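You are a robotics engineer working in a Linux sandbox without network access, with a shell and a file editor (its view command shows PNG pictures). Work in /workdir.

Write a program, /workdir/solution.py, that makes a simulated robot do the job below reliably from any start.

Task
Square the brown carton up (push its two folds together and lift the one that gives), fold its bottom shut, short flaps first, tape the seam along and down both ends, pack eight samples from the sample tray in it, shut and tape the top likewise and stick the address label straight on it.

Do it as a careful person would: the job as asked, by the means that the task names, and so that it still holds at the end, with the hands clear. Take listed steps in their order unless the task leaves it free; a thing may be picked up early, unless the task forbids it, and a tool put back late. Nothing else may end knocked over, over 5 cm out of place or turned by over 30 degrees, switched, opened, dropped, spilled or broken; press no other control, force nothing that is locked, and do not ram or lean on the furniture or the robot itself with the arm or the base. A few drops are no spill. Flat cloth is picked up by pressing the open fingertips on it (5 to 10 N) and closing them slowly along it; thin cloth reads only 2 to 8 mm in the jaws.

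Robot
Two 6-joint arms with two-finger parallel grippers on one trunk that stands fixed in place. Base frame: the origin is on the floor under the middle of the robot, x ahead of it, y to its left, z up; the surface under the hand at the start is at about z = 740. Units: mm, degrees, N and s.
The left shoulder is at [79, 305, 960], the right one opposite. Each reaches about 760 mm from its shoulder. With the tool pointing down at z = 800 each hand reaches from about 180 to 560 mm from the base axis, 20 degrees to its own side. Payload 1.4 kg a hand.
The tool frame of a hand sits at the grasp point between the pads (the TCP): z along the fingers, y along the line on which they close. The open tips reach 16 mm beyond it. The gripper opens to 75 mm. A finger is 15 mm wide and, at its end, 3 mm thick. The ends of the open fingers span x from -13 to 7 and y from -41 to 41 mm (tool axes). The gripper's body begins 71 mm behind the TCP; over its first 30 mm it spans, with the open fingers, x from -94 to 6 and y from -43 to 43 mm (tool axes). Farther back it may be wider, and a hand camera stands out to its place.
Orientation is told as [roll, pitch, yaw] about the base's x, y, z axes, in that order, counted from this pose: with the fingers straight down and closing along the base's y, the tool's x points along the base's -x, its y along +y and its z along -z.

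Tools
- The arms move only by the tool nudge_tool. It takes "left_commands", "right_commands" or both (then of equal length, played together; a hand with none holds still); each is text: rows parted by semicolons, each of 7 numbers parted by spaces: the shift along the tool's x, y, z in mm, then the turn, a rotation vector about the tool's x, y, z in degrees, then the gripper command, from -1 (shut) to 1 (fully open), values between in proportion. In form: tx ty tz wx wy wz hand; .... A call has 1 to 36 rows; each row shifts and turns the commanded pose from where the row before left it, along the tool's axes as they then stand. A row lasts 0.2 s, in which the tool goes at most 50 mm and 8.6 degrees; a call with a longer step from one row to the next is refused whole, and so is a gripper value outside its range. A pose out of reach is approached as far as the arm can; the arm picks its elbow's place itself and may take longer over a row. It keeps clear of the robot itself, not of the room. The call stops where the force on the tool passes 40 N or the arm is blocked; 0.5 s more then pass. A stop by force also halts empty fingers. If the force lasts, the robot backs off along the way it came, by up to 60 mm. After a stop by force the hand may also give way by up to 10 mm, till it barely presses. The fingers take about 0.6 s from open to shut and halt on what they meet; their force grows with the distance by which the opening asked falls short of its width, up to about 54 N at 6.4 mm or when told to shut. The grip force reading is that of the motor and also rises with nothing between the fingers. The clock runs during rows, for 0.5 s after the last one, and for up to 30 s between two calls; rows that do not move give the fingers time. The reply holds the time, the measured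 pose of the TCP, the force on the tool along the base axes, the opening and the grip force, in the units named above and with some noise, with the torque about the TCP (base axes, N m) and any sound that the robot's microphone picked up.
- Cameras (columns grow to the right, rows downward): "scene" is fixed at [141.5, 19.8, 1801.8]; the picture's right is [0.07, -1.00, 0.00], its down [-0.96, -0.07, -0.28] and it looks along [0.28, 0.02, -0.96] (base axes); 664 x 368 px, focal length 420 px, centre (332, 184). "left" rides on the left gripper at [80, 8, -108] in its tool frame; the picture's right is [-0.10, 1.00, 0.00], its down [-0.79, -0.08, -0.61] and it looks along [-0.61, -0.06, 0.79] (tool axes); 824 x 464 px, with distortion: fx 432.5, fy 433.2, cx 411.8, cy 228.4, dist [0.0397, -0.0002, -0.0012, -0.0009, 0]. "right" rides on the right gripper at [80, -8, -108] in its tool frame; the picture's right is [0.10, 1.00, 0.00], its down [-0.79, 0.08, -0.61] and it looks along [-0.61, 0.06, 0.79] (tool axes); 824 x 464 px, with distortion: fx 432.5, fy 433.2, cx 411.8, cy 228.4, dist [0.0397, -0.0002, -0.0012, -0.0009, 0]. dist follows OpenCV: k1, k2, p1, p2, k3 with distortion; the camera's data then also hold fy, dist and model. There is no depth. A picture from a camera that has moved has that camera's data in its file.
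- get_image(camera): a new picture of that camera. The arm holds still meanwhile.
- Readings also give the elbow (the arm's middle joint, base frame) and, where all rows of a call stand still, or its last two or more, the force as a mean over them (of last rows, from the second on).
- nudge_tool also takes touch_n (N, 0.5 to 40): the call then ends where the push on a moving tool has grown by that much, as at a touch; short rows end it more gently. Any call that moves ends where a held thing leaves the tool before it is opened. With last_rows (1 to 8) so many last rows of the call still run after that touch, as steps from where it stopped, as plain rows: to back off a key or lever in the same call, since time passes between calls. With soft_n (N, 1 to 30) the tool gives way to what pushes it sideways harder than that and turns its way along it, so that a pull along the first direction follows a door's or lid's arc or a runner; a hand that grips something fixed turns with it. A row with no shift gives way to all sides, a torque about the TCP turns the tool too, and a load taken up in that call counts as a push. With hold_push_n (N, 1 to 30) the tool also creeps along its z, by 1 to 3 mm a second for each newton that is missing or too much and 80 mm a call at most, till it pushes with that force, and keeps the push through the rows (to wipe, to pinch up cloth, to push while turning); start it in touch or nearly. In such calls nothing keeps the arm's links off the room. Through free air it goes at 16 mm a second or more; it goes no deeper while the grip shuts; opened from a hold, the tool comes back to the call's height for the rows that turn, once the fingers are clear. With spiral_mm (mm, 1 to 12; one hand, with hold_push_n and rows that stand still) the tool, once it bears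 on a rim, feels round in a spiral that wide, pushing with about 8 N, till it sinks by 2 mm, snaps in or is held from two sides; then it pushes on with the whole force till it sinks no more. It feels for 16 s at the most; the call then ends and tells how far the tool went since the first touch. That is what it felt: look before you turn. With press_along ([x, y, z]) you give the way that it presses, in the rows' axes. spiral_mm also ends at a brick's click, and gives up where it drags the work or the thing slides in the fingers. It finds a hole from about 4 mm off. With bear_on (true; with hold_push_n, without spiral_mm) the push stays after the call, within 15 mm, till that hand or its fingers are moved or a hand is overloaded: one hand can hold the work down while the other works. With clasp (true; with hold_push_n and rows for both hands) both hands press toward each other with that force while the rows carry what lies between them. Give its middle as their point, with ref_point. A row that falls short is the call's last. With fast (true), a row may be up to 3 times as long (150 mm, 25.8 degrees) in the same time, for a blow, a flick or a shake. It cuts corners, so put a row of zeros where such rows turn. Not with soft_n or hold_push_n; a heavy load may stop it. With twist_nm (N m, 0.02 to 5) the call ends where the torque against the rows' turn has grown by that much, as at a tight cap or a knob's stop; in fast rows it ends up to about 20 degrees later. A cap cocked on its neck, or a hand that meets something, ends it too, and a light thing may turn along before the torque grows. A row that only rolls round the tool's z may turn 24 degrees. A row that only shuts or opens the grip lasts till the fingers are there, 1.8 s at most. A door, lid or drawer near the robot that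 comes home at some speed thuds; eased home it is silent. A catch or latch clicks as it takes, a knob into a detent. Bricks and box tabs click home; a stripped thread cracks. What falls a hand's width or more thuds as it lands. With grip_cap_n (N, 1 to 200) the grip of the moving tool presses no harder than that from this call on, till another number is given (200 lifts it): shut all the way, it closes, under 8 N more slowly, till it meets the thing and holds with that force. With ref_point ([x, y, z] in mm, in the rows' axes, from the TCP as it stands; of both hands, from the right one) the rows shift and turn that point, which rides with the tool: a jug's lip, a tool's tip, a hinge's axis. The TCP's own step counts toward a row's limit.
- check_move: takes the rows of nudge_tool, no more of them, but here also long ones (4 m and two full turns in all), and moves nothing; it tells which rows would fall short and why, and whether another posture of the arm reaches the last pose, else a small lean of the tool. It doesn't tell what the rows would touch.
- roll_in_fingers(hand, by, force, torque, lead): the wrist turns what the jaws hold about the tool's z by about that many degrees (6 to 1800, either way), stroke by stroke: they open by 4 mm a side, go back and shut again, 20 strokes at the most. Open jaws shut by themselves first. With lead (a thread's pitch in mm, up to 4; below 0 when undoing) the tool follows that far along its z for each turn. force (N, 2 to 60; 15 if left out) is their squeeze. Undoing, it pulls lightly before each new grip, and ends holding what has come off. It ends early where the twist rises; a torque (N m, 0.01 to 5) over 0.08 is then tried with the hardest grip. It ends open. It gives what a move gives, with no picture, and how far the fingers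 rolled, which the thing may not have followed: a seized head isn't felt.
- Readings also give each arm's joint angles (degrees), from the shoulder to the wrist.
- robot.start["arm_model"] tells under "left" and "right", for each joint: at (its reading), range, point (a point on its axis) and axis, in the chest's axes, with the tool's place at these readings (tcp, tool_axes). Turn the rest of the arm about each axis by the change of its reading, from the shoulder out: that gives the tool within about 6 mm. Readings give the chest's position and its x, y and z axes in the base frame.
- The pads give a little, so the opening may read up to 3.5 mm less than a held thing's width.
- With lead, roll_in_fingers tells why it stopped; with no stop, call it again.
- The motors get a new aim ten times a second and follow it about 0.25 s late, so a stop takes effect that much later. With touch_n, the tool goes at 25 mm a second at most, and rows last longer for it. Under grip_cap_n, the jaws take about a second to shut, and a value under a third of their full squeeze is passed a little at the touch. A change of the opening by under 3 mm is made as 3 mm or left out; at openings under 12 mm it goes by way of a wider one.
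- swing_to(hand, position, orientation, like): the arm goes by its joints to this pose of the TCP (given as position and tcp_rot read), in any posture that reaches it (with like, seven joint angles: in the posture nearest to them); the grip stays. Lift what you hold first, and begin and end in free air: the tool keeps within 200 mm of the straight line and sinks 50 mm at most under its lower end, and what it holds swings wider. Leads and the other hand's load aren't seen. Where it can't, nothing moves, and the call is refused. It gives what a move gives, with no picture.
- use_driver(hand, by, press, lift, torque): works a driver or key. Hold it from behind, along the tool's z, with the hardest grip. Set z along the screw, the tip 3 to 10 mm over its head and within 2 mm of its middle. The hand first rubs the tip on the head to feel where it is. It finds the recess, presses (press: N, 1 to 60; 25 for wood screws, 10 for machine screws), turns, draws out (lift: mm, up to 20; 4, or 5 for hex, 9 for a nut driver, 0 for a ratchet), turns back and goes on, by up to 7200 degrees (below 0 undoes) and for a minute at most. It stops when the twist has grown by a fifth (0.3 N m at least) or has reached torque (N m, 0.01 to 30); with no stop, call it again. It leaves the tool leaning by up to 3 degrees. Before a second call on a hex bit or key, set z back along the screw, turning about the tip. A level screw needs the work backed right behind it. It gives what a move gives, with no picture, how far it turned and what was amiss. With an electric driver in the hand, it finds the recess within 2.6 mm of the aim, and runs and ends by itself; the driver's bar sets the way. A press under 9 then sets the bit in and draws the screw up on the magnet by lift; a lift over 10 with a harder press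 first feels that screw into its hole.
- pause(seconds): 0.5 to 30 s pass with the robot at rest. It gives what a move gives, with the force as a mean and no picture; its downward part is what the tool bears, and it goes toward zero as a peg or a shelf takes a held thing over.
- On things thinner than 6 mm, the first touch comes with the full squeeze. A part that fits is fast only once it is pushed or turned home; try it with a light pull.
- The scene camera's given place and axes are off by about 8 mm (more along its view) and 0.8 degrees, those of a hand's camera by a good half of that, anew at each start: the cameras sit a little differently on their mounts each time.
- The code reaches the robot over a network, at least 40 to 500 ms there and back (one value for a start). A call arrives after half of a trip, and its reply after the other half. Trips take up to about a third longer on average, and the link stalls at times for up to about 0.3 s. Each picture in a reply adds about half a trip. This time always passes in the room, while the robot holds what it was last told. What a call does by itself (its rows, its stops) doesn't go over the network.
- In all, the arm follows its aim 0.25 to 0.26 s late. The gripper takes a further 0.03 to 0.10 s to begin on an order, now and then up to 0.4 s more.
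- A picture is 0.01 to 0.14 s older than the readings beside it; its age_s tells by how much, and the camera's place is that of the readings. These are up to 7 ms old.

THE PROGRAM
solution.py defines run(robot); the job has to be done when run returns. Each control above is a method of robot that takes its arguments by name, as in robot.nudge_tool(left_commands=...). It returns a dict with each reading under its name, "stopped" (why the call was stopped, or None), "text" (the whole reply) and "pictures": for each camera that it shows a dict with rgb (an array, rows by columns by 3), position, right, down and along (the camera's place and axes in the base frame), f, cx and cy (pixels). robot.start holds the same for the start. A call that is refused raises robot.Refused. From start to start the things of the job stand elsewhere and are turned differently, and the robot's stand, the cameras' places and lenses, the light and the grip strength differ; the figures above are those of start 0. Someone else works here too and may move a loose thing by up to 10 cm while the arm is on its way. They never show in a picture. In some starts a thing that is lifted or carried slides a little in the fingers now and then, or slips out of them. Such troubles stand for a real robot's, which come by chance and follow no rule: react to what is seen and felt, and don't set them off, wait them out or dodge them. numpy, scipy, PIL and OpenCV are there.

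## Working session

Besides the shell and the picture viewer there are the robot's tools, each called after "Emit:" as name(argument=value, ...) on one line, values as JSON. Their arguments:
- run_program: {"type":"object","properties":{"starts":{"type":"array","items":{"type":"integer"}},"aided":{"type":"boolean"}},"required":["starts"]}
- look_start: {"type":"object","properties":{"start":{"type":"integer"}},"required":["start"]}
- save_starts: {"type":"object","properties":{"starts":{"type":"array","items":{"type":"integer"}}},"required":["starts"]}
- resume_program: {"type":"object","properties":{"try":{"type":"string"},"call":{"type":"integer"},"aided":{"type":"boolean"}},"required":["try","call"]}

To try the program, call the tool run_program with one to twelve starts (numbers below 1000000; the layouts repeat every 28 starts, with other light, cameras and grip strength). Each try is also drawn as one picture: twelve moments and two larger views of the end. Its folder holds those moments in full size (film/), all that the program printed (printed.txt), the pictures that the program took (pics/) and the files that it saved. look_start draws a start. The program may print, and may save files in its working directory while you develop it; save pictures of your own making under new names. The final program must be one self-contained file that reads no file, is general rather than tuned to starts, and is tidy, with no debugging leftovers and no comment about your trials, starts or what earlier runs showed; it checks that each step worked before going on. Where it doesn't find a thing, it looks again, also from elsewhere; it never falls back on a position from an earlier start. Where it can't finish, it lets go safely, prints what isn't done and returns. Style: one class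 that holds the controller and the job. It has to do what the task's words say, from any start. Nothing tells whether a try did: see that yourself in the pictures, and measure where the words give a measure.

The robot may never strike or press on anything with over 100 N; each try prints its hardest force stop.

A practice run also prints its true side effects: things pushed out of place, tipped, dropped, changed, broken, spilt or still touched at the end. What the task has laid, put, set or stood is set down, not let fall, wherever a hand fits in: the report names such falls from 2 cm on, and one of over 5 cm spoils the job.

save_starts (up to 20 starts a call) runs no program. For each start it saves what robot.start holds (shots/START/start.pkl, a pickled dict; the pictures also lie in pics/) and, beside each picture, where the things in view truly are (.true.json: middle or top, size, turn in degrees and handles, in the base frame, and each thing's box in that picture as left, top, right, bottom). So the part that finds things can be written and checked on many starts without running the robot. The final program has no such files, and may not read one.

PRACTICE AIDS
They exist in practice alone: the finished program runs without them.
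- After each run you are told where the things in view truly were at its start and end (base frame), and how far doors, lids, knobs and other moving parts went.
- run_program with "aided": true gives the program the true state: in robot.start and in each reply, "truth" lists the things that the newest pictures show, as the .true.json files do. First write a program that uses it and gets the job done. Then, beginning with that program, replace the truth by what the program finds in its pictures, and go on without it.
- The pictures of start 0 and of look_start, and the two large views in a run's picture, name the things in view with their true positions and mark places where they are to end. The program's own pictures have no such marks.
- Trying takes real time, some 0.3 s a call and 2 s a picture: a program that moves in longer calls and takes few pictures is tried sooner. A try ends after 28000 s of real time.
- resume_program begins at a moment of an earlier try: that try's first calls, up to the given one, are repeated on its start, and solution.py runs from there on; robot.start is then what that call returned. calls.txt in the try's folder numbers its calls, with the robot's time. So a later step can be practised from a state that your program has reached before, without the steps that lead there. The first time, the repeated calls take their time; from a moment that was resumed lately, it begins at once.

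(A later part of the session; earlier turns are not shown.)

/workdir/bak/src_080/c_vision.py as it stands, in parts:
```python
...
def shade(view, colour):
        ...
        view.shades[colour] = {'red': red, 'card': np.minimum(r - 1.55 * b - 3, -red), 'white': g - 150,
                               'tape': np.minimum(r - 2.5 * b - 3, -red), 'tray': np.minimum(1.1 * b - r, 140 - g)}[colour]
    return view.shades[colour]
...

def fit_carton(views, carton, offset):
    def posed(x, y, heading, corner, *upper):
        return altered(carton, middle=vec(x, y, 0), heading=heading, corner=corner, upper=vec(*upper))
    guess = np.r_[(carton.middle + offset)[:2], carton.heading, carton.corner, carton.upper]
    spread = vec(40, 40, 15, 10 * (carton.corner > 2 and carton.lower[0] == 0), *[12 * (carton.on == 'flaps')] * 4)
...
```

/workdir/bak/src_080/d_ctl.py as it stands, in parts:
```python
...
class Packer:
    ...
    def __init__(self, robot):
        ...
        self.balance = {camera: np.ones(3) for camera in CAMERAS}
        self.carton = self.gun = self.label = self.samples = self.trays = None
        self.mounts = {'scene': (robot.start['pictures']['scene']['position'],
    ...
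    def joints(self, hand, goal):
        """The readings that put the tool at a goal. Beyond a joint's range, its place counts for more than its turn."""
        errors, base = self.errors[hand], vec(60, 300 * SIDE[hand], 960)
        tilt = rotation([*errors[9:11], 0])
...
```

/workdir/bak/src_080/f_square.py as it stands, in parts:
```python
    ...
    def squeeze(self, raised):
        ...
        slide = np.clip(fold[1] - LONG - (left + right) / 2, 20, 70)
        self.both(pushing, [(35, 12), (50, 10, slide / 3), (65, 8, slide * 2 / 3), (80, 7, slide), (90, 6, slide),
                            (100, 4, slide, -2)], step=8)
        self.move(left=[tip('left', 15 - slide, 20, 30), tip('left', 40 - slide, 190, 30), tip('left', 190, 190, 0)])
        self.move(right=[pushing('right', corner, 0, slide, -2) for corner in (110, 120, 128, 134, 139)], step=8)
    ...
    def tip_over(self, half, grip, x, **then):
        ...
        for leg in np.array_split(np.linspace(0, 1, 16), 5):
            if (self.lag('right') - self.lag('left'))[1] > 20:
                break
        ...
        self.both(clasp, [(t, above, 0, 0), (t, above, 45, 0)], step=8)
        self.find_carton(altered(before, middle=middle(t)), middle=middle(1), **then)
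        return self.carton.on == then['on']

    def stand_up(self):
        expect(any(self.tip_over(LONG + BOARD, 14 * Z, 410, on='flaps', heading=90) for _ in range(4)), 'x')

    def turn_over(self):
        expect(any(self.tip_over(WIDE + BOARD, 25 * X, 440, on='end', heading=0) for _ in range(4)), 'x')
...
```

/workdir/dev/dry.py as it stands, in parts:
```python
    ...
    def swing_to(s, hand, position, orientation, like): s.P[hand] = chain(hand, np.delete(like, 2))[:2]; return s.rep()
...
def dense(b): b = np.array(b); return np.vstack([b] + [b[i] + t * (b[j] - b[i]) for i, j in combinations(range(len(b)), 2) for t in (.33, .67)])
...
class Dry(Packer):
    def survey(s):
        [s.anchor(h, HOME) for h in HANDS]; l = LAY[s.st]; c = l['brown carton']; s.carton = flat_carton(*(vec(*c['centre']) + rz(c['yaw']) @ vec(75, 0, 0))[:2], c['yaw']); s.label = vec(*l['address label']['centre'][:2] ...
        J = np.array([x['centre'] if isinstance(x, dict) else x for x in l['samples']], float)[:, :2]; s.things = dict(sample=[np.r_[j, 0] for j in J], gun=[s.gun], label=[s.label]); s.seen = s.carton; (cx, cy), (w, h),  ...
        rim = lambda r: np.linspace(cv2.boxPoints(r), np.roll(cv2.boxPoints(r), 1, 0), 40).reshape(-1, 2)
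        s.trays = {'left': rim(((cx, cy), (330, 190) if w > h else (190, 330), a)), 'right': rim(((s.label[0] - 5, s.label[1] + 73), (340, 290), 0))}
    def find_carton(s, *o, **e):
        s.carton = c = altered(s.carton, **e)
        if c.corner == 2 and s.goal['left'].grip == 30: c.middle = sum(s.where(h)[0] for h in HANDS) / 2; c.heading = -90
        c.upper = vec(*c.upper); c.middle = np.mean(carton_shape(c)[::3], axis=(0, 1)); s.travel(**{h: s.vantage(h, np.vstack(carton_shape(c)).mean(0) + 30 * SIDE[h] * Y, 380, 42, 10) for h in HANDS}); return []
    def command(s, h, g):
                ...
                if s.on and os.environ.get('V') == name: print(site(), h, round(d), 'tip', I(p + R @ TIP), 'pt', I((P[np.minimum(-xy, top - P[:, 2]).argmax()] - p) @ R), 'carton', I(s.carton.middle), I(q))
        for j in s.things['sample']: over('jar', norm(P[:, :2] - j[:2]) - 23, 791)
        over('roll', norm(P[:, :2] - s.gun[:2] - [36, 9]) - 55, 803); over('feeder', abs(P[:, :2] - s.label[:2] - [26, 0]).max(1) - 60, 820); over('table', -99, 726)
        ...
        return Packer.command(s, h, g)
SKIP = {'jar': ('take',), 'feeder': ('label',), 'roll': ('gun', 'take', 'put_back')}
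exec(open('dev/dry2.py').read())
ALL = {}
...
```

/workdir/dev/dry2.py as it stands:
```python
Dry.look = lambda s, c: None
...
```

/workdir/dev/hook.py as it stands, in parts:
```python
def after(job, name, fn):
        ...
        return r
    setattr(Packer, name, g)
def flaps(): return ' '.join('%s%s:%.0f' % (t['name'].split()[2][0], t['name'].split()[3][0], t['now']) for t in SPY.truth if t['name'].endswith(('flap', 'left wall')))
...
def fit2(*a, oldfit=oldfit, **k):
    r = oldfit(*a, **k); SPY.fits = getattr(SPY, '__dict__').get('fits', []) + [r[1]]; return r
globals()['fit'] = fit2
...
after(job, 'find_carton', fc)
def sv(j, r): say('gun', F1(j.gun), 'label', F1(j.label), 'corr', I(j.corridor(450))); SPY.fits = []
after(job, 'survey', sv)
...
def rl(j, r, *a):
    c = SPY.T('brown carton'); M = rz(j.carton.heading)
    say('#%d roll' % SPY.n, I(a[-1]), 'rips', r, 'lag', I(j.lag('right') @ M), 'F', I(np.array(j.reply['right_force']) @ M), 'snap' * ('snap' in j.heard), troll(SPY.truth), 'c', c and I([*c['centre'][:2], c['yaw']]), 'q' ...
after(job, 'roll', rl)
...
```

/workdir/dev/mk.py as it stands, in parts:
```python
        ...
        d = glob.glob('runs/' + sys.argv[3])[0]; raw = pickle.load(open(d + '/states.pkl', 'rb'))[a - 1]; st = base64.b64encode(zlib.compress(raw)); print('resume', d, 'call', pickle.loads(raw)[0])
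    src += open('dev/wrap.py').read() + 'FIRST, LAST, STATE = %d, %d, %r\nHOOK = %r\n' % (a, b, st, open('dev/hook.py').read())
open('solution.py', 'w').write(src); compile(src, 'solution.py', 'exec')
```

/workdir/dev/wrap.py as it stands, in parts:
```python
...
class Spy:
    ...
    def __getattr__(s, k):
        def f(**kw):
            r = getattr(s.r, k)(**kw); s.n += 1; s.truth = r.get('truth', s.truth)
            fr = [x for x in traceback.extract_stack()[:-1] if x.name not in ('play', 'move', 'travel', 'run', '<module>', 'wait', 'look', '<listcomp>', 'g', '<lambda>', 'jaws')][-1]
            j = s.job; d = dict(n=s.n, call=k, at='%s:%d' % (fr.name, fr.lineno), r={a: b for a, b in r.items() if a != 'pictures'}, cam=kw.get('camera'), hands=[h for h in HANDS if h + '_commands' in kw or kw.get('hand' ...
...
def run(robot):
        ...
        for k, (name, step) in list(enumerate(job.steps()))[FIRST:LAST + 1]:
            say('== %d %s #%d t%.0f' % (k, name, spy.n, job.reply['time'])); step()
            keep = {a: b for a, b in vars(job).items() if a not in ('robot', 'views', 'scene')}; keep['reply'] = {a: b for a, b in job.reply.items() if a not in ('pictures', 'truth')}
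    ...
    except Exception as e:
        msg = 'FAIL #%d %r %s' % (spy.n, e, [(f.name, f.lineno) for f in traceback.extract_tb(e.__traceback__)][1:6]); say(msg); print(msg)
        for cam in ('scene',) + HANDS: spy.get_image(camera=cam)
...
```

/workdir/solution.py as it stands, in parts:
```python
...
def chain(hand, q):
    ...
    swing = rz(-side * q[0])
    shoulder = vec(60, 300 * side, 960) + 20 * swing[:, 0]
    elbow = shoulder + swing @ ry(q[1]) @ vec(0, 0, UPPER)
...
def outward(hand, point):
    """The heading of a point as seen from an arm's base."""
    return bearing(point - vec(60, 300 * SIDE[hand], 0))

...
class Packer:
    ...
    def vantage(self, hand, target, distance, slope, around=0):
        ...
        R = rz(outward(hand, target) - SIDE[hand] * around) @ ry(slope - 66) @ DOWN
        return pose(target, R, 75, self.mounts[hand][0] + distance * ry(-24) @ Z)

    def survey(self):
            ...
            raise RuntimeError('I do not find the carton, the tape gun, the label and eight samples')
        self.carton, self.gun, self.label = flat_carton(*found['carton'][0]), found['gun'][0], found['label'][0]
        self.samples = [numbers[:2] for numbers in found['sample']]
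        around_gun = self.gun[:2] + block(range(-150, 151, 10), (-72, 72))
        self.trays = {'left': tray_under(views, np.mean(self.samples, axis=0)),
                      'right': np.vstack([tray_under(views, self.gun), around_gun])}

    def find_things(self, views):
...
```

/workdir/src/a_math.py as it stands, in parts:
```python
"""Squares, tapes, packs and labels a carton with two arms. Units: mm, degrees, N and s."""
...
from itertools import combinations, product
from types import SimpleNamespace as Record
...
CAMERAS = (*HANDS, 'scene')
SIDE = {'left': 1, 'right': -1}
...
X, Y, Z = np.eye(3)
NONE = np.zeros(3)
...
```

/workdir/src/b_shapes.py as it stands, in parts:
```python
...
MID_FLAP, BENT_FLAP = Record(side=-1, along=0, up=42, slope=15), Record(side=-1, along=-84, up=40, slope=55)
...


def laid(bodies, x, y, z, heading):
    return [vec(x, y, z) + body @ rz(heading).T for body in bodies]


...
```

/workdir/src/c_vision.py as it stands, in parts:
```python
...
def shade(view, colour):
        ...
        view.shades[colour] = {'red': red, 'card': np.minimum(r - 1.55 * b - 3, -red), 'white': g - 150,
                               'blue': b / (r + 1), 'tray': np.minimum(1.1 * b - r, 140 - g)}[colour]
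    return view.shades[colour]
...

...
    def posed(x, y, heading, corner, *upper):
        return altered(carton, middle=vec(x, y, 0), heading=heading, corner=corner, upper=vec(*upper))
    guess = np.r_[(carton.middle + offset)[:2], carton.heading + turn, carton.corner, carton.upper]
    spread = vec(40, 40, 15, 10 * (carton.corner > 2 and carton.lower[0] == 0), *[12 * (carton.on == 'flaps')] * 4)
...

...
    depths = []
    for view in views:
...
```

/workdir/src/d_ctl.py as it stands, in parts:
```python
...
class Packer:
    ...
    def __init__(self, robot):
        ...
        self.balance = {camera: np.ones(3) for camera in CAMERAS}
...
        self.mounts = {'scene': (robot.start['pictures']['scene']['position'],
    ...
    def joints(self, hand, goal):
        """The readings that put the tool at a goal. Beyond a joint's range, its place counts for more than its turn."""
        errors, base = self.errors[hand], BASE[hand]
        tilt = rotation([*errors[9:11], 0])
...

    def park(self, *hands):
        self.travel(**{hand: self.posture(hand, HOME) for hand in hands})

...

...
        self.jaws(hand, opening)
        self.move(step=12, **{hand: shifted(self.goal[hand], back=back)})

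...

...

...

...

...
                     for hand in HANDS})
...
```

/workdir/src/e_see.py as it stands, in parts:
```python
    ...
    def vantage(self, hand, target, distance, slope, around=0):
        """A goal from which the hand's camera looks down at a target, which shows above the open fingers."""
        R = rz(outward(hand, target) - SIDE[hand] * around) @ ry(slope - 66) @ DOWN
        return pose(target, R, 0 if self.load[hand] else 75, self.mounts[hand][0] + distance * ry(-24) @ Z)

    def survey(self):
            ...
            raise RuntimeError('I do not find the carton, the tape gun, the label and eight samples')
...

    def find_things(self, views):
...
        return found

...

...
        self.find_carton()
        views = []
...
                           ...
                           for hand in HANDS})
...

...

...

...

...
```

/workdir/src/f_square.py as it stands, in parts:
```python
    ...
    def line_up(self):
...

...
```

```bash
cd /workdir; python - <<'EOF'
import pickle
D = pickle.load(open('/workdir/runs/081_start22/data.pkl','rb'))
for c in D:
    for l in c['r']['text'].split('\n'):
        if l.startswith('heard') and c['n']>488: print(c['n'], c['r']['time'], l)
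EOF
cat > tmp/e.py <<'EOF'
exec(open('/workdir/dev/ed.py').read())
sub('from itertools import', 'from contextlib import contextmanager, suppress\nfrom functools import partial\nfrom itertools import')
sub("SIDE = {'left': 1, 'right': -1}\n", "SIDE = {'left': 1, 'right': -1}\nBASE = {hand: np.array([60, 300 * SIDE[hand], 960.0]) for hand in HANDS}\n")
sub('vec(60, 300 * side, 960)', 'BASE[hand]', 0); sub('vec(60, 300 * SIDE[hand], 960)', 'BASE[hand]', 0); sub('vec(60, 300 * SIDE[hand], 0)', 'BASE[hand]')
redef('sight', '')
s = open('src/b_shapes.py').read(); i, j = s.index('# Where samples go'), s.index('\n\ndef laid')
open('src/b_shapes.py', 'w').write(s[:i] + '''# Where samples go, three on each short flap and two between them: the side of the seam, the fingers' tilt as they
# grip, enter and end, and the rank by distance of the sample that suits this tilt.
END_SLOTS = [Record(side=side, tilt=40, enter=36, end=42, rank=-1) for side in (-1, 1)]
END_SLOTS.append(Record(side=0, tilt=19, enter=11, end=22, rank=2))
MID_SLOTS = [Record(side=side, tilt=0, enter=0, end=0, rank=0) for side in (-1, 1)]
''' + s[j:])
sub("'tape': np.minimum(r - 2.5 * b - 3, -red), 'tray'", "'blue': b / (r + 1), 'tray'")
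open('src/c_vision.py', 'a').write('''

def tape_depth(views, point, normal, across):
    """How much less blue a point of the carton shows than the card on either side of it, in the views that face it."""
    depths = []
    for view in views:
        pixels = project(view, point + np.outer((-42, 42, -10, 10), across))
        if unit(view.centre - point) @ normal > 0.25 and pick(view.free, pixels).all():
            blue = pick(shade(view, 'blue'), pixels)
            depths.append(1 - blue[2:].sum() / blue[:2].sum())
    return depths
''')
sub("self.carton = self.gun = self.label = self.samples = self.trays = None", "self.carton = self.seen = self.things = self.trays = None\n        self.tries = 0")
# controller additions
open('src/d_ctl.py', 'a').write('''
    def park(self, *hands):
        self.travel(**{hand: self.posture(hand, HOME) for hand in hands})

    def lift_off(self, hand):
        self.move(step=10, **{hand: [shifted(self.goal[hand]), shifted(self.goal[hand], 30 * Z)]})

    def let_go(self, hand, opening, back):
        self.jaws(hand, opening)
        self.move(step=12, **{hand: shifted(self.goal[hand], back=back)})

    def take(self, hand, load):
        """Grip a thing from above, if it still lies where it was seen, and lift it."""
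        self.travel(**{hand: shifted(load.home, 70 * Z)})
        seen, agreed = fit([self.look(hand)], *THINGS[load.name][:2], load.place, vec(10, 10, 5))
        expect(agreed > 0.4 and norm(seen - load.place) < 7, f'the {load.name} is not where it was')
        self.move(step=12, **{hand: load.home})
        expect(abs(self.jaws(hand, 0, load.squeeze) - load.width) < 5, f'the fingers missed the {load.name}')
        self.load[hand] = load
        self.move(step=15, **{hand: shifted(load.home, load.lift * Z, grip=0)})
        self.check_hold(hand)

    def holds(self, hand):
        return self.load[hand] and self.opening(hand) > self.load[hand].width - 5

    def check_hold(self, hand):
        expect(self.holds(hand), f'the {self.load[hand].name} slipped out of the fingers')

    def put_back(self, hand):
        home = self.load[hand].home
        self.travel(**{hand: shifted(home, self.load[hand].lift * Z, grip=0)})
        self.move(**{hand: shifted(home, 25 * Z, grip=0)})
        self.move(step=5, **{hand: shifted(home, -Z, grip=0)})
        self.load[hand] = None
        self.move(**{hand: shifted(home, -Z, grip=0)})
        self.let_go(hand, home.grip - 8, 90)

    def back_off(self):
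        """Stop pushing, lift both hands off the work, and put back what they carry."""
        self.load = {hand: self.load[hand] if self.holds(hand) else None for hand in HANDS}
        self.move(**{hand: [shifted(self.goal[hand], grip=0 if self.load[hand] else min(self.opening(hand) + 8, 75))] * 4
                     for hand in HANDS})
        for hand in HANDS:
            self.park(hand)
            self.anchor(hand, HOME)
        for hand in HANDS:
            if self.load[hand] and self.load[hand].home:
                self.put_back(hand)
''')
sub('''        self.carton, self.gun, self.label = flat_carton(*found['carton'][0]), found['gun'][0], found['label'][0]
        self.samples = [numbers[:2] for numbers in found['sample']]
        around_gun = self.gun[:2] + block(range(-150, 151, 10), (-72, 72))
        self.trays = {'left': tray_under(views, np.mean(self.samples, axis=0)),
                      'right': np.vstack([tray_under(views, self.gun), around_gun])}
''', '''        self.things, gun = found, found['gun'][0]
        self.carton = self.seen = flat_carton(*found['carton'][0])
        self.trays = {'left': tray_under(views, np.mean(found['sample'], axis=0)),
                      'right': np.vstack([tray_under(views, gun), gun[:2] + block(range(-150, 151, 10), (-72, 72))])}
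''')
redef('find_things', '''
    def find_things(self, views):
        """The flat carton, the gun, the label on its feeder and the samples that are not packed yet."""
        found = {name: spot(views, name)[:1] for name in ('carton', 'gun', 'label')[bool(self.carton):]}
        found['sample'] = [cap for cap in spot(views, 'sample', 14) if not self.packed(cap)
                           and all(norm(cap[:2] - gun[:2]) > 170 for gun in found['gun'])][:8]
        return found

    def packed(self, cap):
        return self.carton and np.all(abs((cap - self.carton.middle) @ rz(self.carton.heading))[:2] < (LONG, WIDE))

    def look_around(self):
        """Find the carton and the loose things anew, from other places at each try."""
        self.find_carton()
        views = []
        for far, slope in ((270, 85), (380, 76), (490, 65), (590, 54)):
            targets = {hand: BASE[hand][:2] + far * unit(self.trays[hand].mean(0) - BASE[hand][:2]) for hand in HANDS}
            self.travel(**{hand: self.vantage(hand, vec(*targets[hand], SAMPLE_TOP), 320, slope, 20 * sin(120 * self.tries))
                           for hand in HANDS})
            views += [self.look(hand) for hand in HANDS]
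        self.things = self.find_things(views)

    def thing(self, name, rank=0):
        """Where a thing lies; of several, the one of this rank by distance from the left arm."""
        found = sorted(self.things[name], key=lambda place: norm((place - BASE['left'])[:2]))
        expect(found, f'I find no {name}')
        return found[min(rank, len(found) - 1)]
''')
redef('find_carton', '''
    def view_carton(self, slope=42, around=10):
        middle = np.vstack(carton_shape(self.carton)).mean(0)
        self.travel(**{hand: self.vantage(hand, middle + 30 * SIDE[hand] * Y, 380, slope, around) for hand in HANDS})
        return [self.look(camera) for camera in CAMERAS]

    def find_carton(self, **changes):
        """See whether the carton is as expected or still as last seen, and where; if neither, look from elsewhere."""
        hoped = self.carton = altered(self.carton, **changes)
        guesses = [hoped, altered(self.seen, middle=hoped.middle), altered(hoped, upper=self.seen.upper)]
        offsets = [NONE] + [rz(a) @ X * far for far in (45, 95) for a in range(0, 360, 45)]
        for slope, around in ((42, 10), (48, 35), (36, -10)):
            views, best = self.view_carton(slope, around), 0.55
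            for turn, offset in product((0, 35, -35), offsets):
                for guess in guesses[:1 if vars(hoped).values() == vars(self.seen).values() else None]:
                    carton, agreed = fit_carton(views, guess, offset, turn)
                    if agreed > best + 0.04:
                        found, best = carton, agreed
                if best > 0.75 - abs(turn) / 350:
                    break
            if best > 0.55:
                self.carton = self.seen = found
                return views
        raise RuntimeError('the carton does not show as it should')
'''.replace("guesses[:1 if vars(hoped).values() == vars(self.seen).values() else None]", "guesses"))
sub('def fit_carton(views, carton, offset):', 'def fit_carton(views, carton, offset, turn):'); sub('[:2], carton.heading, carton.corner, carton.upper]', '[:2], carton.heading + turn, carton.corner, carton.upper]')
sub('return pose(target, R, 75, self.mounts', 'return pose(target, R, 0 if self.load[hand] else 75, self.mounts')
# squaring
sub('''        self.both(pushing, [(2, 2), (3.2, 10)], step=4)
        for station in ((5, 20), (10, 20), (20, 15)):
            self.both(pushing, [station], step=8)
''', '''        self.both(pushing, [(2, 2), (3.2, 10)], step=4)
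        for station in ((5, 20), (10, 20), (20, 15), (35, 12)):
            expect(self.clasps(), 'a finger slid off its fold')
            self.both(pushing, [station], step=8)
''')
sub('''        self.both(pushing, [(35, 12), (50, 10, slide / 3), (65, 8, slide * 2 / 3), (80, 7, slide), (90, 6, slide),
                            (100, 4, slide, -2)], step=8)
''', '''        self.carton = altered(self.carton, middle=fold + M @ vec(10, -LONG - slide - 5, 0), corner=86)
        self.both(pushing, [(50, 10, slide / 3), (65, 8, slide * 2 / 3), (80, 7, slide), (90, 6, slide),
                            (100, 4, slide, -2)], step=8)
''')
sub('''40 * Z))
        self.carton = altered(self.carton, middle=fold + M @ vec(10, -LONG - slide - 5, 0), corner=86)
''', '''40 * Z))
''')
redef('square_up', '''
    def clasps(self):
        """Whether something between the hands bears their push."""
        return (self.lag('right') - self.lag('left'))[1] < 20

    def square_up(self):
        if self.carton.corner < 10:
            self.line_up()
            self.squeeze(-2.5 * sin(120 * self.tries))
            self.find_carton()
        expect(abs(self.carton.corner - 90) < 18, 'the carton does not stay square')
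''')
sub('''        before = self.carton
        start, turn''', '''        before = self.carton
        if before.on == then['on']:
            return
        start, turn''')
sub('''        self.both(clasp, [(0, 0, 0, 0), (0, 0)], step=10)
''', '''        self.both(clasp, [(0, 0, 0, 0), (0, 0)], step=10)
        self.carton = altered(before, middle=middle(1), **then)
''')
sub("            if (self.lag('right') - self.lag('left'))[1] > 20:", "            if not self.clasps():")
sub('''        self.find_carton(altered(before, middle=middle(t)), middle=middle(1), **then)
        return self.carton.on == then['on']
''', '''        self.find_carton()
        expect(self.carton.on == then['on'], 'the carton did not tip over')
''')
redef('stand_up', ''); redef('turn_over', '')
s = open('src/f_square.py').read().rstrip('\n') + '\n'; open('src/f_square.py', 'w').write(s)
EOF
python tmp/e.py
cat > src/g_shut.py <<'EOF'

    # Folding the flaps

    def on_carton(self, along, across, up):
        """A point counted from the middle of the seam, at the height of the long flaps' creases."""
        return self.carton.middle + rz(self.carton.heading) @ vec(along, across, TALL + up)

    def fold_short_flaps(self, deepest):
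        """Bend both short flaps well past level till their creases have set, as they will spring back."""
        def push(hand, angle):
            point = self.on_carton(SIDE[hand] * (LONG - 52 * sin(angle) + 4 * cos(angle)), 0,
                                   52 * cos(angle) + 4 * sin(angle) - BOARD)
            lean = np.interp(angle, (110, 140, 175), (38, 25, 3))
            return pose(point, rz(self.carton.heading - 90) @ ry(-5) @ inward(hand, lean), 0, vec(-3, 0, 16))
        self.travel(**{hand: shifted(push(hand, -30), back=25) for hand in HANDS})
        self.carton = altered(self.carton, upper=self.carton.upper * (1, 0, 1, 0) + (0, 85, 0, 85))
        self.both(push, np.linspace([-30], [deepest], 20))
        self.wait(25)
        self.both(push, np.linspace([deepest], [30], 14))
        self.find_carton()
        expect(min(self.carton.upper[1::2]) > 55, 'a short flap does not stay folded')

    @contextmanager
    def pinching(self, hold):
        """Hold a long flap in the right hand for a while, then look what has become of the carton."""
        goal = on_flap(self.carton, hold, 37)
        self.travel(left=self.posture('left', HOME), right=shifted(goal, back=65))
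        try:
            self.move(step=12, right=goal)
            expect(1 < self.jaws('right', 0, 30) < 7, 'the fingers missed the flap')
            yield partial(self.lead, hold)
        finally:
            self.let_go('right', 19, 60)
        self.find_carton()

    def lead(self, hold, angle=None, down=-1.5, **changes):
        """Bend the pinched flap to an angle, or slide the carton by it to another middle and heading."""
        start = self.carton
        end = self.carton = altered(start, upper=start.upper.copy(), **changes)
        if angle is not None:
            end.upper[1 + hold.side] = angle
        ways = {name: vars(end)[name] - vars(start)[name] for name in ('middle', 'heading', 'upper')}
        states = [altered(start, **{name: vars(start)[name] + t * way for name, way in ways.items()})
                  for t in shares(max(abs(ways['heading']), *abs(ways['upper'])) / 3.5)]
        self.move(step=8, right=[on_flap(state, hold, 0, down) for state in states])
        expect(self.opening('right') > 1, 'the flap slipped out of the fingers')

    def bring(self, hold, middle, heading, within=9):
        """Slide the carton by a flap to a place and heading, unless it is there."""
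        for _ in range(4):
            if norm((middle - self.carton.middle)[:2]) < within and abs(heading - self.carton.heading) < within / 3:
                return
            with self.pinching(hold) as lead:
                lead(middle=middle, heading=heading)
        raise RuntimeError('the carton does not slide into place')

    def crease(self, lead):
        """Hold a long flap bent till its crease has set, and ease it back to where it will rest."""
        lead(78, 3)
        self.wait(20)
        lead(43, 0)

    def fold_right_flap(self):
        """Fold the first long flap, while the left hand holds the short ones down out of its way."""
        def hold_down(along, up):
            return pose(self.on_carton(along, 22, up), rz(self.carton.heading) @ ry(45) @ DOWN, 0)
        if self.carton.upper[0] < 28:
            with self.pinching(RIGHT_FLAP) as lead:
                lead(0, middle=self.spot_near(440, -35), heading=70)
                self.travel(left=hold_down(0, 110))
                self.move(step=10, left=[hold_down(-52, 50), hold_down(-52, -8)])
                lead(48, 3)
                self.move(step=15, left=[hold_down(-30, 15), hold_down(20, 110)])
                self.park('left')
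                lead(heading=25, down=0)
                self.crease(lead)
                lead(middle=self.spot_near(480, -35), heading=62)
        expect(self.carton.upper[0] > 28, 'a long flap does not stay folded')

    def fold_left_flap(self):
        if self.carton.upper[2] < 28:
            self.bring(BENT_FLAP, self.spot_near(480, -35), 62, 18)
            with self.pinching(LEFT_FLAP) as lead:
                self.crease(lead)
        expect(self.carton.upper[2] > 28, 'a long flap does not stay folded')
EOF
cat > src/h_tape.py <<'EOF'

    # Taping

    def take_gun(self):
        gun = self.thing('gun')
        home = pose(vec(*gun[:2], GUN_HEIGHT - 1) + rz(gun[2]) @ HANDLE, rz(gun[2]) @ GUN_GRIP, 60, NONE)
        points = block(range(-150, 151, 50), (-62, 62), (-29, 29))
        self.take('right', Record(name='gun', place=gun, home=home, width=21, squeeze=200, lift=200, weight=4.6,
                                  middle=(vec(10, 0, -6) - HANDLE) @ GUN_GRIP, points=(points - HANDLE) @ GUN_GRIP))

    def roller(self, along, up, tilt, push=0, press=0):
        """A goal for the gun's roller, with the handle raised by `tilt` toward the near end."""
        M = rz(self.carton.heading)
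        return pose(self.on_carton(along, -4, BOARD + up), M @ ry(tilt) @ rx(90) @ GUN_GRIP, 0,
                    (ROLLER - HANDLE) @ GUN_GRIP, M @ vec(push, 0, -press))

    def roll(self, *stations):
        self.move(step=5, turn=2, right=[self.roller(*station) for station in stations])
        self.check_hold('right')

    def press(self, along, across, force):
        """Press on the shut carton with the left fingertips."""
        goal = pose(self.on_carton(along, across, BOARD), rz(self.carton.heading) @ ry(-5) @ inward('left', 30), 0,
                    vec(5, 0, 16))
        self.travel(left=shifted(goal, 30 * Z))
        self.move(step=8, left=[goal, altered(goal, force=-force * Z)])

    def hold_shut(self):
        """Press both long flaps down with the open left fingers."""
        def at(angle):
            return pose(self.on_carton(-70, 0, 56 * cos(angle) + 2), rz(self.carton.heading - 26) @ ry(-45) @ DOWN,
                        min(75, 2.2 * (WIDE - 54 * sin(angle))), vec(5, 0, 16), -np.interp(angle, (42, 90), (0, 19)) * Z)
        self.travel(left=shifted(at(0), vec(-70, 110, 30)))
        self.move(left=shifted(at(0), 20 * Z))
        self.move(step=6, left=[at(angle) for angle in range(30, 91, 5)])
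        self.carton = altered(self.carton, upper=np.full(4, 90.0))

    def roll_tape(self):
        """Roll up the far end, along the seam and down the near end, and tilt the blade into the tape there."""
        self.heard = ''
        self.roll((150, 30, 64), (142, -50, 74), (126, -54, 77), (126, -54, 77, -7), (125, -40, 76, -7, -1),
                  (125, -25, 72, -7, -1), (125, -8, 68, -6, -1))
        expect('rip' in self.heard or self.tries, 'the tape does not take on the far end')
        self.roll((124, 0, 66, -4), (119, 11, 64, -2, 1), (108, 13, 62, -1, 2), (92, 12, 60, -1, 6), (72, 12, 60, -1, 10))
        if (self.lag('right') @ rz(self.carton.heading))[0] > 15:
            self.roll((100, 12, 60), (95, 25, 60, -1), (85, 12, 60, -1, 4), (72, 12, 60, -1, 10))
        self.lift_off('left')
        self.move(left=shifted(self.goal['left'], vec(-40, 170, 30)))
        self.roll((20, 12, 58, -1, 10), (-40, 12, 52, -1, 10), (-95, 12, 48, -1, 10))
        self.press(40, 42, 14)
        self.heard = ''
        self.roll((-108, 12, 44, -1, 5), (-135, 14, 42, -1), (-135, -5, 40), (-125, -5, 38, 5), (-125, -50, 38, 7, 1))
        snaps = self.heard.count('snap')
        for tilt in range(44, 61, 4):
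            self.roll((-125, -50, tilt, 6, 1))
            if self.heard.count('snap') > snaps:
                break
        self.move(step=10, right=[self.roller(-165, -45, tilt), self.roller(-165, 50, 45)])
        expect('snap' in self.heard or self.tries, 'the tape does not part at the blade')

    def check_tape(self):
        views, M = self.find_carton(), rz(self.carton.heading)
        expect(min(self.carton.upper[::2]) > 80, 'the tape does not hold the flaps')
        self.travel(left=self.vantage('left', self.on_carton(LONG, 0, -30), 250, 50, 90))
        views.append(self.look('left'))
        spots = [(self.on_carton(along, 0, BOARD), Z) for along in np.linspace(-96, 96, 8)]
        spots += [(self.on_carton(end * (LONG + BOARD), 0, -down), end * M[:, 0]) for end in (-1, 1) for down in (9, 27, 45)]
        expect(all(max(tape_depth(views, *spot, M[:, 1]), default=1) > -9 for spot in spots), 'the tape has a gap')

    def tape(self, x):
        """Tape the upper seam, with the carton at this x, where the gun reaches both its ends."""
        middle = self.spot_near(x, -48, 125)
        if self.carton.upper[0] < 65:
            self.bring(BENT_FLAP, middle, outward('right', middle - 147 * rz(18) @ Y))
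        self.park('left')
        self.take_gun()
        self.travel(right=self.roller(150, 95, 60))
        self.hold_shut()
        self.roll_tape()
        self.lift_off('left')
        self.park('left')
        self.put_back('right')
        self.check_tape()
EOF
cat > src/i_pack.py <<'EOF'

    # Packing

    def face_left_arm(self, side, turn):
        """Set the carton's length in line with the left arm, or turned from that, by the flap on this side."""
        middle = self.spot_near(375, -15)
        self.bring(altered(MID_FLAP, side=side), middle, outward('left', middle) + turn, 15)

    def at_sample(self, foot, attitude, tilt, grip):
        """A goal for the foot of a sample that is held by its top, with the fingers tilted forward."""
        R = ry(-tilt) @ DOWN
        return pose(foot, attitude @ R, grip, TIP + vec(-3, 0, -30) @ R)

    def pack(self, slot):
        """Stand a sample in a slot. The hand just fits in the carton, so its tilt sets the place along it."""
        def at(across, up, tilt=slot.enter, grip=0):
            M, along = rz(wrap(self.carton.heading, 180)), np.interp(tilt, (0, 11, 22, 36, 42), (-3, 21, 42, 64, 75))
            foot = self.carton.middle + M @ vec(along, slot.side * across, up - TALL + BOARD)
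            return self.at_sample(foot, M @ rx(6 * slot.side) @ ry(slot.tilt - tilt), slot.tilt, grip)
        sample = self.thing('sample', slot.rank)
        home = self.at_sample(vec(*sample[:2], SAMPLE_TOP - 46), rz(outward('left', sample)), slot.tilt, 64)
        self.take('left', Record(name='sample', place=sample, home=home, width=43, squeeze=25, lift=95, weight=0.6,
                                 middle=TIP, points=home.at + drum(0, 0, 23, (0, 46)) @ home.R))
        self.travel(left=at(22, 208))
        self.check_hold('left')
        self.move(step=10, left=[at(28, 68), at(34, 55), at(34, 9)])
        self.move(step=4, turn=2, left=[at(34, 9, slot.end), at(34, 3, slot.end)])
        self.check_hold('left')
        self.load['left'] = None
        self.things['sample'] = [other for other in self.things['sample'] if other is not sample]
        self.jaws('left', 53)
        self.move(step=10, left=[at(34, 28, slot.end, 53), at(24, 63, slot.tilt, 53), at(22, 178, slot.tilt, 53)])
        self.find_carton()

    # Labelling

    def at_label(self, point, heading, tilt, grip=0):
        return pose(point, rz(heading) @ ry(tilt) @ rz(38) @ np.column_stack([Y, Z, X]), grip)

    def take_label(self):
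        label = self.thing('label')
        goal = self.at_label(vec(*label[:2], LABEL_HEIGHT) - 43 * rz(label[2]) @ X, label[2], 23, 30)
        self.travel(right=shifted(goal, vec(-21, -12, 40)))
        self.move(step=8, right=[shifted(goal, vec(-21, -12, 0)), goal])
        self.jaws('right', 0, 15)
        self.move(step=5, right=shifted(goal, 100 * Z, grip=0))
        self.load['right'] = Record(name='label', home=None, width=0, weight=0, middle=TIP,
                                    points=TIP + block((0, 100), (-40, 40), (-65,)) @ goal.R)

    def label(self):
        """Lay the label on the right flap, its drooping far end first, and press it on."""
        def at(along, up, grip=0):
            return self.at_label(self.on_carton(along, -34, BOARD + up), self.carton.heading, 24, grip)
        if not self.load['right']:
            self.take_label()
        self.travel(right=at(-26, 95))
        self.move(step=5, right=[at(-26, 52), at(-33, 35), at(-40, 20), at(-43, 8)])
        self.press(40, -25, 12)
        self.load['right'] = None
        self.move(step=4, right=[at(-43, 11, 11)] * 3 + [at(-103, 17, 11)])
        self.move(right=shifted(at(-110, 50, 11), -120 * Y))
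        for along in (0, -42):
            self.lift_off('left')
            self.press(along, -34, 8)
        self.lift_off('left')
        x, y, z = self.on_carton(0, -34, 1)
        label, agreed = fit(self.view_carton(), 'white', partial(label_shape, z=z), vec(x, y, self.carton.heading),
                            vec(15, 15, 8), 40)
        expect(agreed > 0.4 and abs(label[2] - self.carton.heading) < 5, 'the label is not straight on the carton')
EOF
cat > src/y_run.py <<'EOF'

    # The job

    def steps(self):
        long_flaps = [self.fold_right_flap, self.fold_left_flap]
        parts = {
            'finding the things': [self.survey],
            'squaring the carton': [self.square_up],
            'folding its bottom': [partial(self.tip_over, LONG + BOARD, 14 * Z, 410, on='flaps', heading=90),
                                   partial(self.fold_short_flaps, 150), *long_flaps],
            'taping its bottom': [partial(self.tape, 385)],
            'turning it over': [partial(self.tip_over, WIDE + BOARD, 25 * X, 440, on='end', heading=0),
                                partial(self.tip_over, WIDE + BOARD, -36 * X, 455, on='flaps', heading=0, corner=90,
                                        upper=np.zeros(4), lower=np.full(4, 90.0))],
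            'packing the samples': [partial(self.face_left_arm, -1, 0), *[partial(self.pack, slot) for slot in END_SLOTS],
                                    partial(self.face_left_arm, -1, 90), partial(self.face_left_arm, 1, 180),
                                    *[partial(self.pack, slot) for slot in END_SLOTS + MID_SLOTS]],
            'folding its top': [lambda: self.bring(altered(MID_FLAP, side=1), self.spot_near(410, 0), 90, 12),
                                partial(self.fold_short_flaps, 145), *long_flaps],
            'taping its top': [partial(self.tape, 415)],
            'sticking the label on': [self.label]}
        return [(name, step) for name, steps in parts.items() for step in steps]

    def attempt(self, step):
        """Do a step. After a mishap, free the hands, see how things stand, and begin the step anew."""
        for self.tries in range(3):
            try:
                if self.tries:
                    self.back_off()
                if self.tries and self.carton:
                    self.look_around()
                return step()
            except (RuntimeError, self.robot.Refused) as trouble:
                print(f'Mishap: {trouble}')
        raise RuntimeError('a step failed time and again')

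    def work(self):
        steps = self.steps()
        try:
            while steps:
                self.attempt(steps[0][1])
                steps.pop(0)
            print('The carton is packed, taped and labelled.')
        except Exception as trouble:
            print(f'Stopped, as {trouble}. Not done:', ', '.join(dict(steps)))
        with suppress(Exception):
            self.back_off()


def run(robot):
    Packer(robot).work()
EOF
python - <<'EOF'
exec(open('/workdir/dev/ed.py').read())
d=open('dev/dry.py').read()
d=d.replace("s.samples = list(J);","s.things = dict(sample=[np.r_[j, 0] for j in J], gun=[s.gun], label=[s.label]); s.seen = s.carton;").replace("for j in s.samples: over('jar', norm(P[:, :2] - j)","for j in s.things['sample']: over('jar', norm(P[:, :2] - j[:2])")
d=d.replace("WIDTH = {'pinch': 3, 'lead': 3, 'take_gun': 20, 'roll': 20, 'take_sample': 43, 'stow': 43}","WIDTH = {'pinching': 3, 'lead': 3, 'take_gun': 20, 'roll': 20, 'pack': 43}").replace("'jar': ('take_sample',)","'jar': ('take',)").replace("'roll': ('gun',)","'roll': ('gun', 'take', 'put_back')")
open('dev/dry.py','w').write(d)
open('dev/dry2.py','w').write('''Dry.look = lambda s, c: None
fit = lambda v, c, sh, g, *a: (g, 1)
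tape_depth = lambda *a: [1]
Dry.clasps = lambda s: True
Dry.lag = lambda s, h: NONE
Dry.find_things = lambda s, v: s.things
if os.environ.get('AROUND'): Dry.steps = lambda s: [(n, (lambda f=f: (f(), s.back_off(), [s.look_around() for s.tries in (1, 2, 0)]))) for n, f in Packer.steps(s)]
''')
EOF
python dev/dry.py 0 30 22 0 5 16
```

```text
489 1221.4 heard: rip
490 1224.3 heard: rip, snap, rip
492 1226.7 heard: snap
t 1118.6000000000006
1 square_up:905/squeeze:880 r roll 22:-3 0:14
1 square_up:905/squeeze:882 r roll 22:-3 0:14
1 square_up:905/squeeze:883 r roll 22:-1 0:14 5:-4 16:-4
1 square_up:905/squeeze:886 l jar 22:-4 0:-4
1 square_up:905/squeeze:890 l jar 22:-3 0:-3
2 tip_over:939/travel:620 r turn J4+ 22:6 0:6 5:6 16:6
2 tip_over:939/travel:620 l turn J4+ 22:4 0:5 5:5 16:5
3 fold_short_flaps:960/travel:620 l carton 22:10 0:10 5:10 16:10
3 fold_short_flaps:960/travel:620 r carton 22:10 0:10 5:10 16:10
18 pack:1140 l turn J3- 22:7 0:7 5:5 16:5
18 pack:1141/travel:620 l turn J3- 22:4 0:4
19 pack:1140 l turn J3- 22:7 0:7 5:5 16:5
19 pack:1141/travel:620 l turn J3- 22:4 0:4
21 fold_short_flaps:960/travel:620 l carton 22:10 0:10 5:10 16:10
21 fold_short_flaps:960/travel:620 r carton 22:10 0:10 5:10 16:10
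22 crease:999/lead:985 r body 22:5 0:5 5:5 16:5
22 crease:1001/lead:985 r body 22:3 0:3 5:3 16:3
24 bring:994/lead:985 r body 22:2 0:1 5:1 16:1
24 pinching:973/let_go:629 r body 22:2 0:1 5:1 16:1
24 pinching:973/let_go:630 r body 22:1 0:2 5:1 16:1
24 roll_tape:1077/roll:1043 r column 22:-16 0:-18
24 roll_tape:1080/roll:1043 r column 22:-20
24 tape:1104/roll_tape:1083 r column 22:-11 0:-13
25 label:1168 r turn J3+ 22:6 0:5
25 label:1169 r turn J3+ 22:5 0:5
1 squeeze:879/travel:620 r roll 0:3
1 square_up:905/squeeze:886 r roll 0:10
1 square_up:905/squeeze:893 r turn J3- 0:6 5:11 16:11
1 square_up:905/squeeze:895 r turn J3- 0:6 5:11 16:11
1 line_up:844/travel:620 l column 5:2
1 line_up:856/travel:620 l column 5:2
1 line_up:856/travel:620 r body 5:-3
1 square_up:904/line_up:857 r body 5:26
25 label:1163/take_label:1152 r body 5:12
25 label:1163/take_label:1153 r body 5:5
25 label:1163/take_label:1154 r body 5:1
1 square_up:904/line_up:857 r turn J3- 16:13
```

```bash
cd /workdir; (python dev/dry.py 1 2 $(seq 0 13) > tmp/d1.txt &  python dev/dry.py 1 2 $(seq 14 27) > tmp/d2.txt; wait); sort tmp/d1.txt tmp/d2.txt | grep -v "turn J" | cut -c1-170; python - <<'EOF'
import pickle
L=pickle.load(open('dev/layouts.pkl','rb'))
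import numpy as np
for k in range(28):
    c=L[k]['brown carton']; a=np.radians(c['yaw']); print(k, np.round(np.array(c['centre'][:2])+75*np.array([np.cos(a),np.sin(a)])), c['yaw'], end=' | ')
EOF
```

```text
1 line_up:844/travel:620 l column 5:2 7:-3
1 line_up:844/travel:620 r column 8:-20
1 line_up:856/travel:620 l body 7:-3
1 line_up:856/travel:620 l column 5:2 7:-3
1 line_up:856/travel:620 r body 5:-3 7:-3
1 line_up:856/travel:620 r column 8:-20
1 square_up:904/line_up:857 l body 7:6
1 square_up:904/line_up:857 r body 5:26 7:14
1 square_up:905/squeeze:880 r roll 0:14 1:-3 8:-3
1 square_up:905/squeeze:880 r roll 20:-0 22:-3 23:1 24:-3
1 square_up:905/squeeze:882 l jar 8:-3
1 square_up:905/squeeze:882 r roll 0:14
1 square_up:905/squeeze:882 r roll 20:-0 22:-3 23:1 24:-3
1 square_up:905/squeeze:883 l jar 8:-3
1 square_up:905/squeeze:883 r roll 0:14 1:-2 3:-4 5:-4 8:-3
1 square_up:905/squeeze:883 r roll 16:-4 20:0 21:-4 22:-1 23:3 24:-1
1 square_up:905/squeeze:886 l jar 0:-4 1:-4 8:-3
1 square_up:905/squeeze:886 l jar 18:-4 22:-4
1 square_up:905/squeeze:886 r roll 0:10
1 square_up:905/squeeze:886 r roll 20:-1 23:0 24:-4
1 square_up:905/squeeze:890 l jar 0:-3 1:-2 2:-3 8:-1 11:-3
1 square_up:905/squeeze:890 l jar 19:-3 21:-4 22:-3 23:-3 24:-3 26:-3
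1 square_up:905/squeeze:890 l table 8:-4
1 squeeze:879/travel:620 r roll 0:3
t 86.79999999999997
t 88.39999999999996
0 [400.  24.] -90.0 | 1 [443. -69.] -90.0 | 2 [460. -74.] -94.0 | 3 [407.  88.] -118.0 | 4 [392. -57.] -72.0 | 5 [318.  97.] -114.0 | 6 [350. -26.] -90.0 | 7 [293.  42.] -92.0 | 8 [ 388. -137.] -103.0 | 9 [427.  14.] -75.0 | 10 [378.  22.] -106.0 | 11 [355.  46.] -90.0 | 12 [399.  -2.] -87.0 | 13 [487.  35.] -95.0 | 14 [500. -26.] -90.0 | 15 [495. -81.] -92.0 | 16 [528. 126.] -78.0 | 17 [440.  20.] -73.0 | 18 [497. -52.] -77.0 | 19 [500.  74.] -90.0 | 20 [435.  16.] -101.0 | 21 [479.  75.] -98.0 | 22 [422. -74.] -80.0 | 23 [446.  20.] -97.0 | 24 [352. -34.] -94.0 | 25 [400. -76.] -90.0 | 26 [480.  20.] -106.0 | 27 [387. -20.] -73.0 | 
```

```bash
cd /workdir; cat > tmp/e.py <<'EOF'
exec(open('/workdir/dev/ed.py').read())
sub('''        R = rz(outward(hand, target) - SIDE[hand] * around)''', '''        slope = max(slope, np.degrees(np.arccos(min(1, (norm((target - BASE[hand])[:2]) - 110) / distance))))
        R = rz(outward(hand, target) - SIDE[hand] * around)''')
sub('''                return (start + t * (spot - start) + 110 * SIDE[hand] * rz(turn * (1 - t)) @ Y) * (1, 1, 0)
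''', '''                offset = vec(np.clip((430 - start[0]) / 2, -42, 48), 110 * SIDE[hand], 0)
                return (start + t * (spot - start) + rz(turn * (1 - t)) @ offset) * (1, 1, 0)
''')
sub("c.middle = sum(s.where(h)[0] for h in HANDS) / 2;", "c.middle = sum(s.where(h)[0] for h in HANDS) / 2 - X * np.clip((430 - c.middle[0]) / 2, -42, 48); os.environ.get('C') and print(s.st, I(c.middle), I(s.corridor(c.middle[0])), I(s.gun));")
EOF
python tmp/e.py; C=1 python dev/dry.py 1 1 0 1 5 7 8 16 20 22 23 | grep -v "jar"
```

```text
0 473,34,781 -166,229 417,-238,0
5 453,99,781 -146,313 376,-218,0
7 453,49,781 -196,293 376,-268,0
8 453,-118,781 -346,95 426,-418,0
16 453,99,781 -146,349 526,-218,0
20 453,26,781 -196,236 476,-268,0
22 453,-75,781 -296,134 376,-368,0
23 453,22,781 -196,230 476,-268,0
t 59.599999999999994
1 squeeze:881/travel:620 r roll 0:3
1 square_up:907/squeeze:882 r roll 0:14 1:-3 8:-3 20:-0 22:-3 23:1
1 square_up:907/squeeze:884 r roll 0:14 20:-0 22:-3 23:1
1 square_up:907/squeeze:885 r roll 0:14 1:-2 5:-4 8:-3 16:-4 20:0 22:-1 23:3
1 square_up:907/squeeze:888 r roll 0:10 20:-1 23:0
1 square_up:907/squeeze:895 r turn J3- 0:6 5:11 7:4 16:11
1 square_up:907/squeeze:897 r turn J3- 0:6 5:11 7:4 16:11
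1 square_up:907/squeeze:892 l table 8:-4
1 square_up:906/line_up:859 r turn J3- 16:5
```

```bash
cd /workdir; cat > tmp/e.py <<'EOF'
exec(open('/workdir/dev/ed.py').read())
sub('''        x = max(range(420, 471, 10), key=lambda x: min(np.ptp(self.corridor(x)), 450) - abs(x - 450) / 9)
        right, left = self.corridor(x)
        spot = vec(x, min(left - 185 - min(0.4 * (left - right - 370), 28), max(right + 245, 0)), TABLE)
''', '''        def room(middle):
            (right, left), folds = self.corridor(middle[0]), {hand: middle[:2] + (0, 185 * SIDE[hand]) for hand in HANDS}
            return min(left - middle[1] - 158, middle[1] - right - 158, norm(roll - folds['right']) - 78, 42,
                       *[norm(self.trays[hand] - folds[hand]).min() for hand in HANDS]) - abs(middle - 450 * X).sum() / 20
        roll = gun_shape(*self.thing('gun'))[1].mean(0)[:2]
        spot = max(block(range(410, 491, 10), range(-150, 131, 2), (TABLE,)), key=room)
''')
EOF
python tmp/e.py; (C=1 python dev/dry.py 1 2 $(seq 0 13) > tmp/d1.txt & C=1 python dev/dry.py 1 2 $(seq 14 27) > tmp/d2.txt; wait); cat tmp/d1.txt tmp/d2.txt | grep ",781" | cut -d' ' -f1-3 | tr '\n' '|'; echo; cat tmp/d1.txt tmp/d2.txt | grep -v ",781" | sort | grep -v "J4+" | cut -c1-150
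```

```text
0 493,48,781 -166,234|1 413,-68,781 -296,132|2 453,-10,781 -296,217|3 453,96,781 -146,345|4 453,-18,781 -296,187|5 463,86,781 -146,313|6 453,0,781 -246,268|7 453,40,781 -196,293|8 413,-124,781 -346,95|9 433,42,781 -196,241|10 453,0,781 -246,243|11 473,32,781 -196,255|12 453,0,781 -246,236|13 453,32,781 -196,265|14 453,0,781 -246,209|15 453,-24,781 -296,177|16 453,82,781 -146,349|17 453,46,781 -196,256|18 453,-48,781 -296,164|19 453,78,781 -146,304|20 453,32,781 -196,236|21 453,82,781 -146,313|22 473,-70,781 -296,134|23 433,30,781 -196,230|24 493,-20,781 -246,187|25 433,-58,781 -296,143|26 443,32,781 -196,243|27 453,0,781 -246,203|
1 square_up:909/line_up:862 r turn J3- 16:5
1 square_up:910/squeeze:885 r roll 0:2 1:-3 8:0
1 square_up:910/squeeze:885 r roll 23:-3
1 square_up:910/squeeze:887 l jar 23:-2
1 square_up:910/squeeze:887 r roll 0:2 8:0
1 square_up:910/squeeze:888 r roll 0:3 1:-3 3:-4 5:-4 8:-0 13:-4
1 square_up:910/squeeze:888 r roll 20:-4 21:-3 23:-1
1 square_up:910/squeeze:891 l jar 0:-4 8:-4 11:-4
1 square_up:910/squeeze:891 l jar 18:-4 22:-3 23:-4 24:-3
1 square_up:910/squeeze:891 r roll 0:1 8:-1
1 square_up:910/squeeze:895 l jar 0:-2 1:-3 2:-4 8:-2 11:-3
1 square_up:910/squeeze:895 l jar 22:-2 23:-3 24:-2 25:-4 26:-4
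1 square_up:910/squeeze:895 l table 22:-4 24:-4
1 square_up:910/squeeze:895 r turn J3- 0:4
1 square_up:910/squeeze:898 r turn J3- 0:11 3:11 5:11 11:6
1 square_up:910/squeeze:898 r turn J3- 16:11 17:4 19:8 21:9 24:4
1 square_up:910/squeeze:900 r turn J3- 0:11 3:10 5:11 11:6
1 square_up:910/squeeze:900 r turn J3- 16:11 19:8 21:9 24:4
2 tip_over:932 r turn J3+ 1:5
2 tip_over:939 r turn J3+ 1:5
t 85.59999999999997
t 88.19999999999997
```

```bash
cd /workdir; (python dev/dry.py 3 30 0 1 3 5 7 8 > tmp/d1.txt 2>&1 & (python dev/dry.py 3 30 14 16 19 21 24; AROUND=1 python dev/dry.py 0 3 5 8 16 | grep "look_around\|back_off\|park") > tmp/d2.txt 2>&1 ; wait); cat tmp/d1.txt tmp/d2.txt | sort -n | grep -v "carton" | cut -c1-150
python - <<'EOF'
s=open('dev/wrap.py').read()
s=s.replace("say('== %d %s #%d t%.0f' % (k, name, spy.n, job.reply['time'])); step()","say('== %d %s #%d t%.0f' % (k, getattr(step, 'func', step).__name__, spy.n, job.reply['time'])); globals()['STAGE'] = k; job.attempt(step)")
s=s.replace("def run(robot):","""import builtins
def print(*a):
    tb = sys.exc_info()[2]; at = '/'.join(f.name for f in traceback.extract_tb(tb)[1:5] if f.name != 'g') if tb else ''
    say('!!', *a, at); builtins.print(globals().get('STAGE'), '#%d' % SPY.n, *[str(x)[:110] for x in a])
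def run(robot):""")
s=s.replace("'<lambda>', 'jaws')","'<lambda>', 'jaws', 'both')").replace("say(msg); print(msg)","print(msg)")
open('dev/wrap.py','w').write(s)
s=open('dev/hook0.py').read()
s=s.replace("    setattr(Packer, name, g)","    g.__name__ = name; setattr(Packer, name, g)")
s=s.replace("F1(j.gun), 'label', F1(j.label)","F1(j.thing('gun')), 'label', F1(j.thing('label'))")
s=s.replace("'rips', r, ","'rips', j.heard.count('rip'), ").replace("'snap' * ('snap' in j.heard)","'snap' * j.heard.count('snap')").replace(", 'q', I(np.delete(j.reply['right_joint angles'], 2)[2:]), flaps())",", min([round(t['now']) for t in SPY.truth if t['name'].endswith('flap') and t['centre'][2] > 835] or [0]))")
s=s.replace("r = oldfit(*a, **k); SPY.fits","r = oldfit(*a, **k); who = sys._getframe(1).f_code.co_name\n    if who in ('take', 'label'): say('#%d %s fit' % (SPY.n, who), I(a[3]), F1(r[0] - a[3]), '%.2f' % r[1]); return r\n    if a[1] != 'card': return r\n    SPY.fits")
s+='''def td(*a, old=tape_depth):
    r = old(*a); SPY.td = vars(SPY).get('td', []) + ['/'.join('%.0f' % (100 * v) for v in r) or '-']
    if len(SPY.td) == 14: say('   tape', *SPY.td[:8], '|', *SPY.td[8:11], '|', *SPY.td[11:]); SPY.td = []
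    return r
globals()['tape_depth'] = td
'''
open('dev/hook0.py','w').write(s); open('dev/hook.py','w').write(s)
open('dev/split.py','w').write("def split(self, *st, old=Packer.roll): [old(self, s) for s in st]\nPacker.roll = split\n")
EOF
python dev/mk.py 0 30; python -m pyflakes solution.py 2>/dev/null | head; df -h /workdir | tail -1; du -sh runs
```

```text
Still running in the background as job /tmp/bash_jobs.1000/912ca4449c8a (pid 12965).
```

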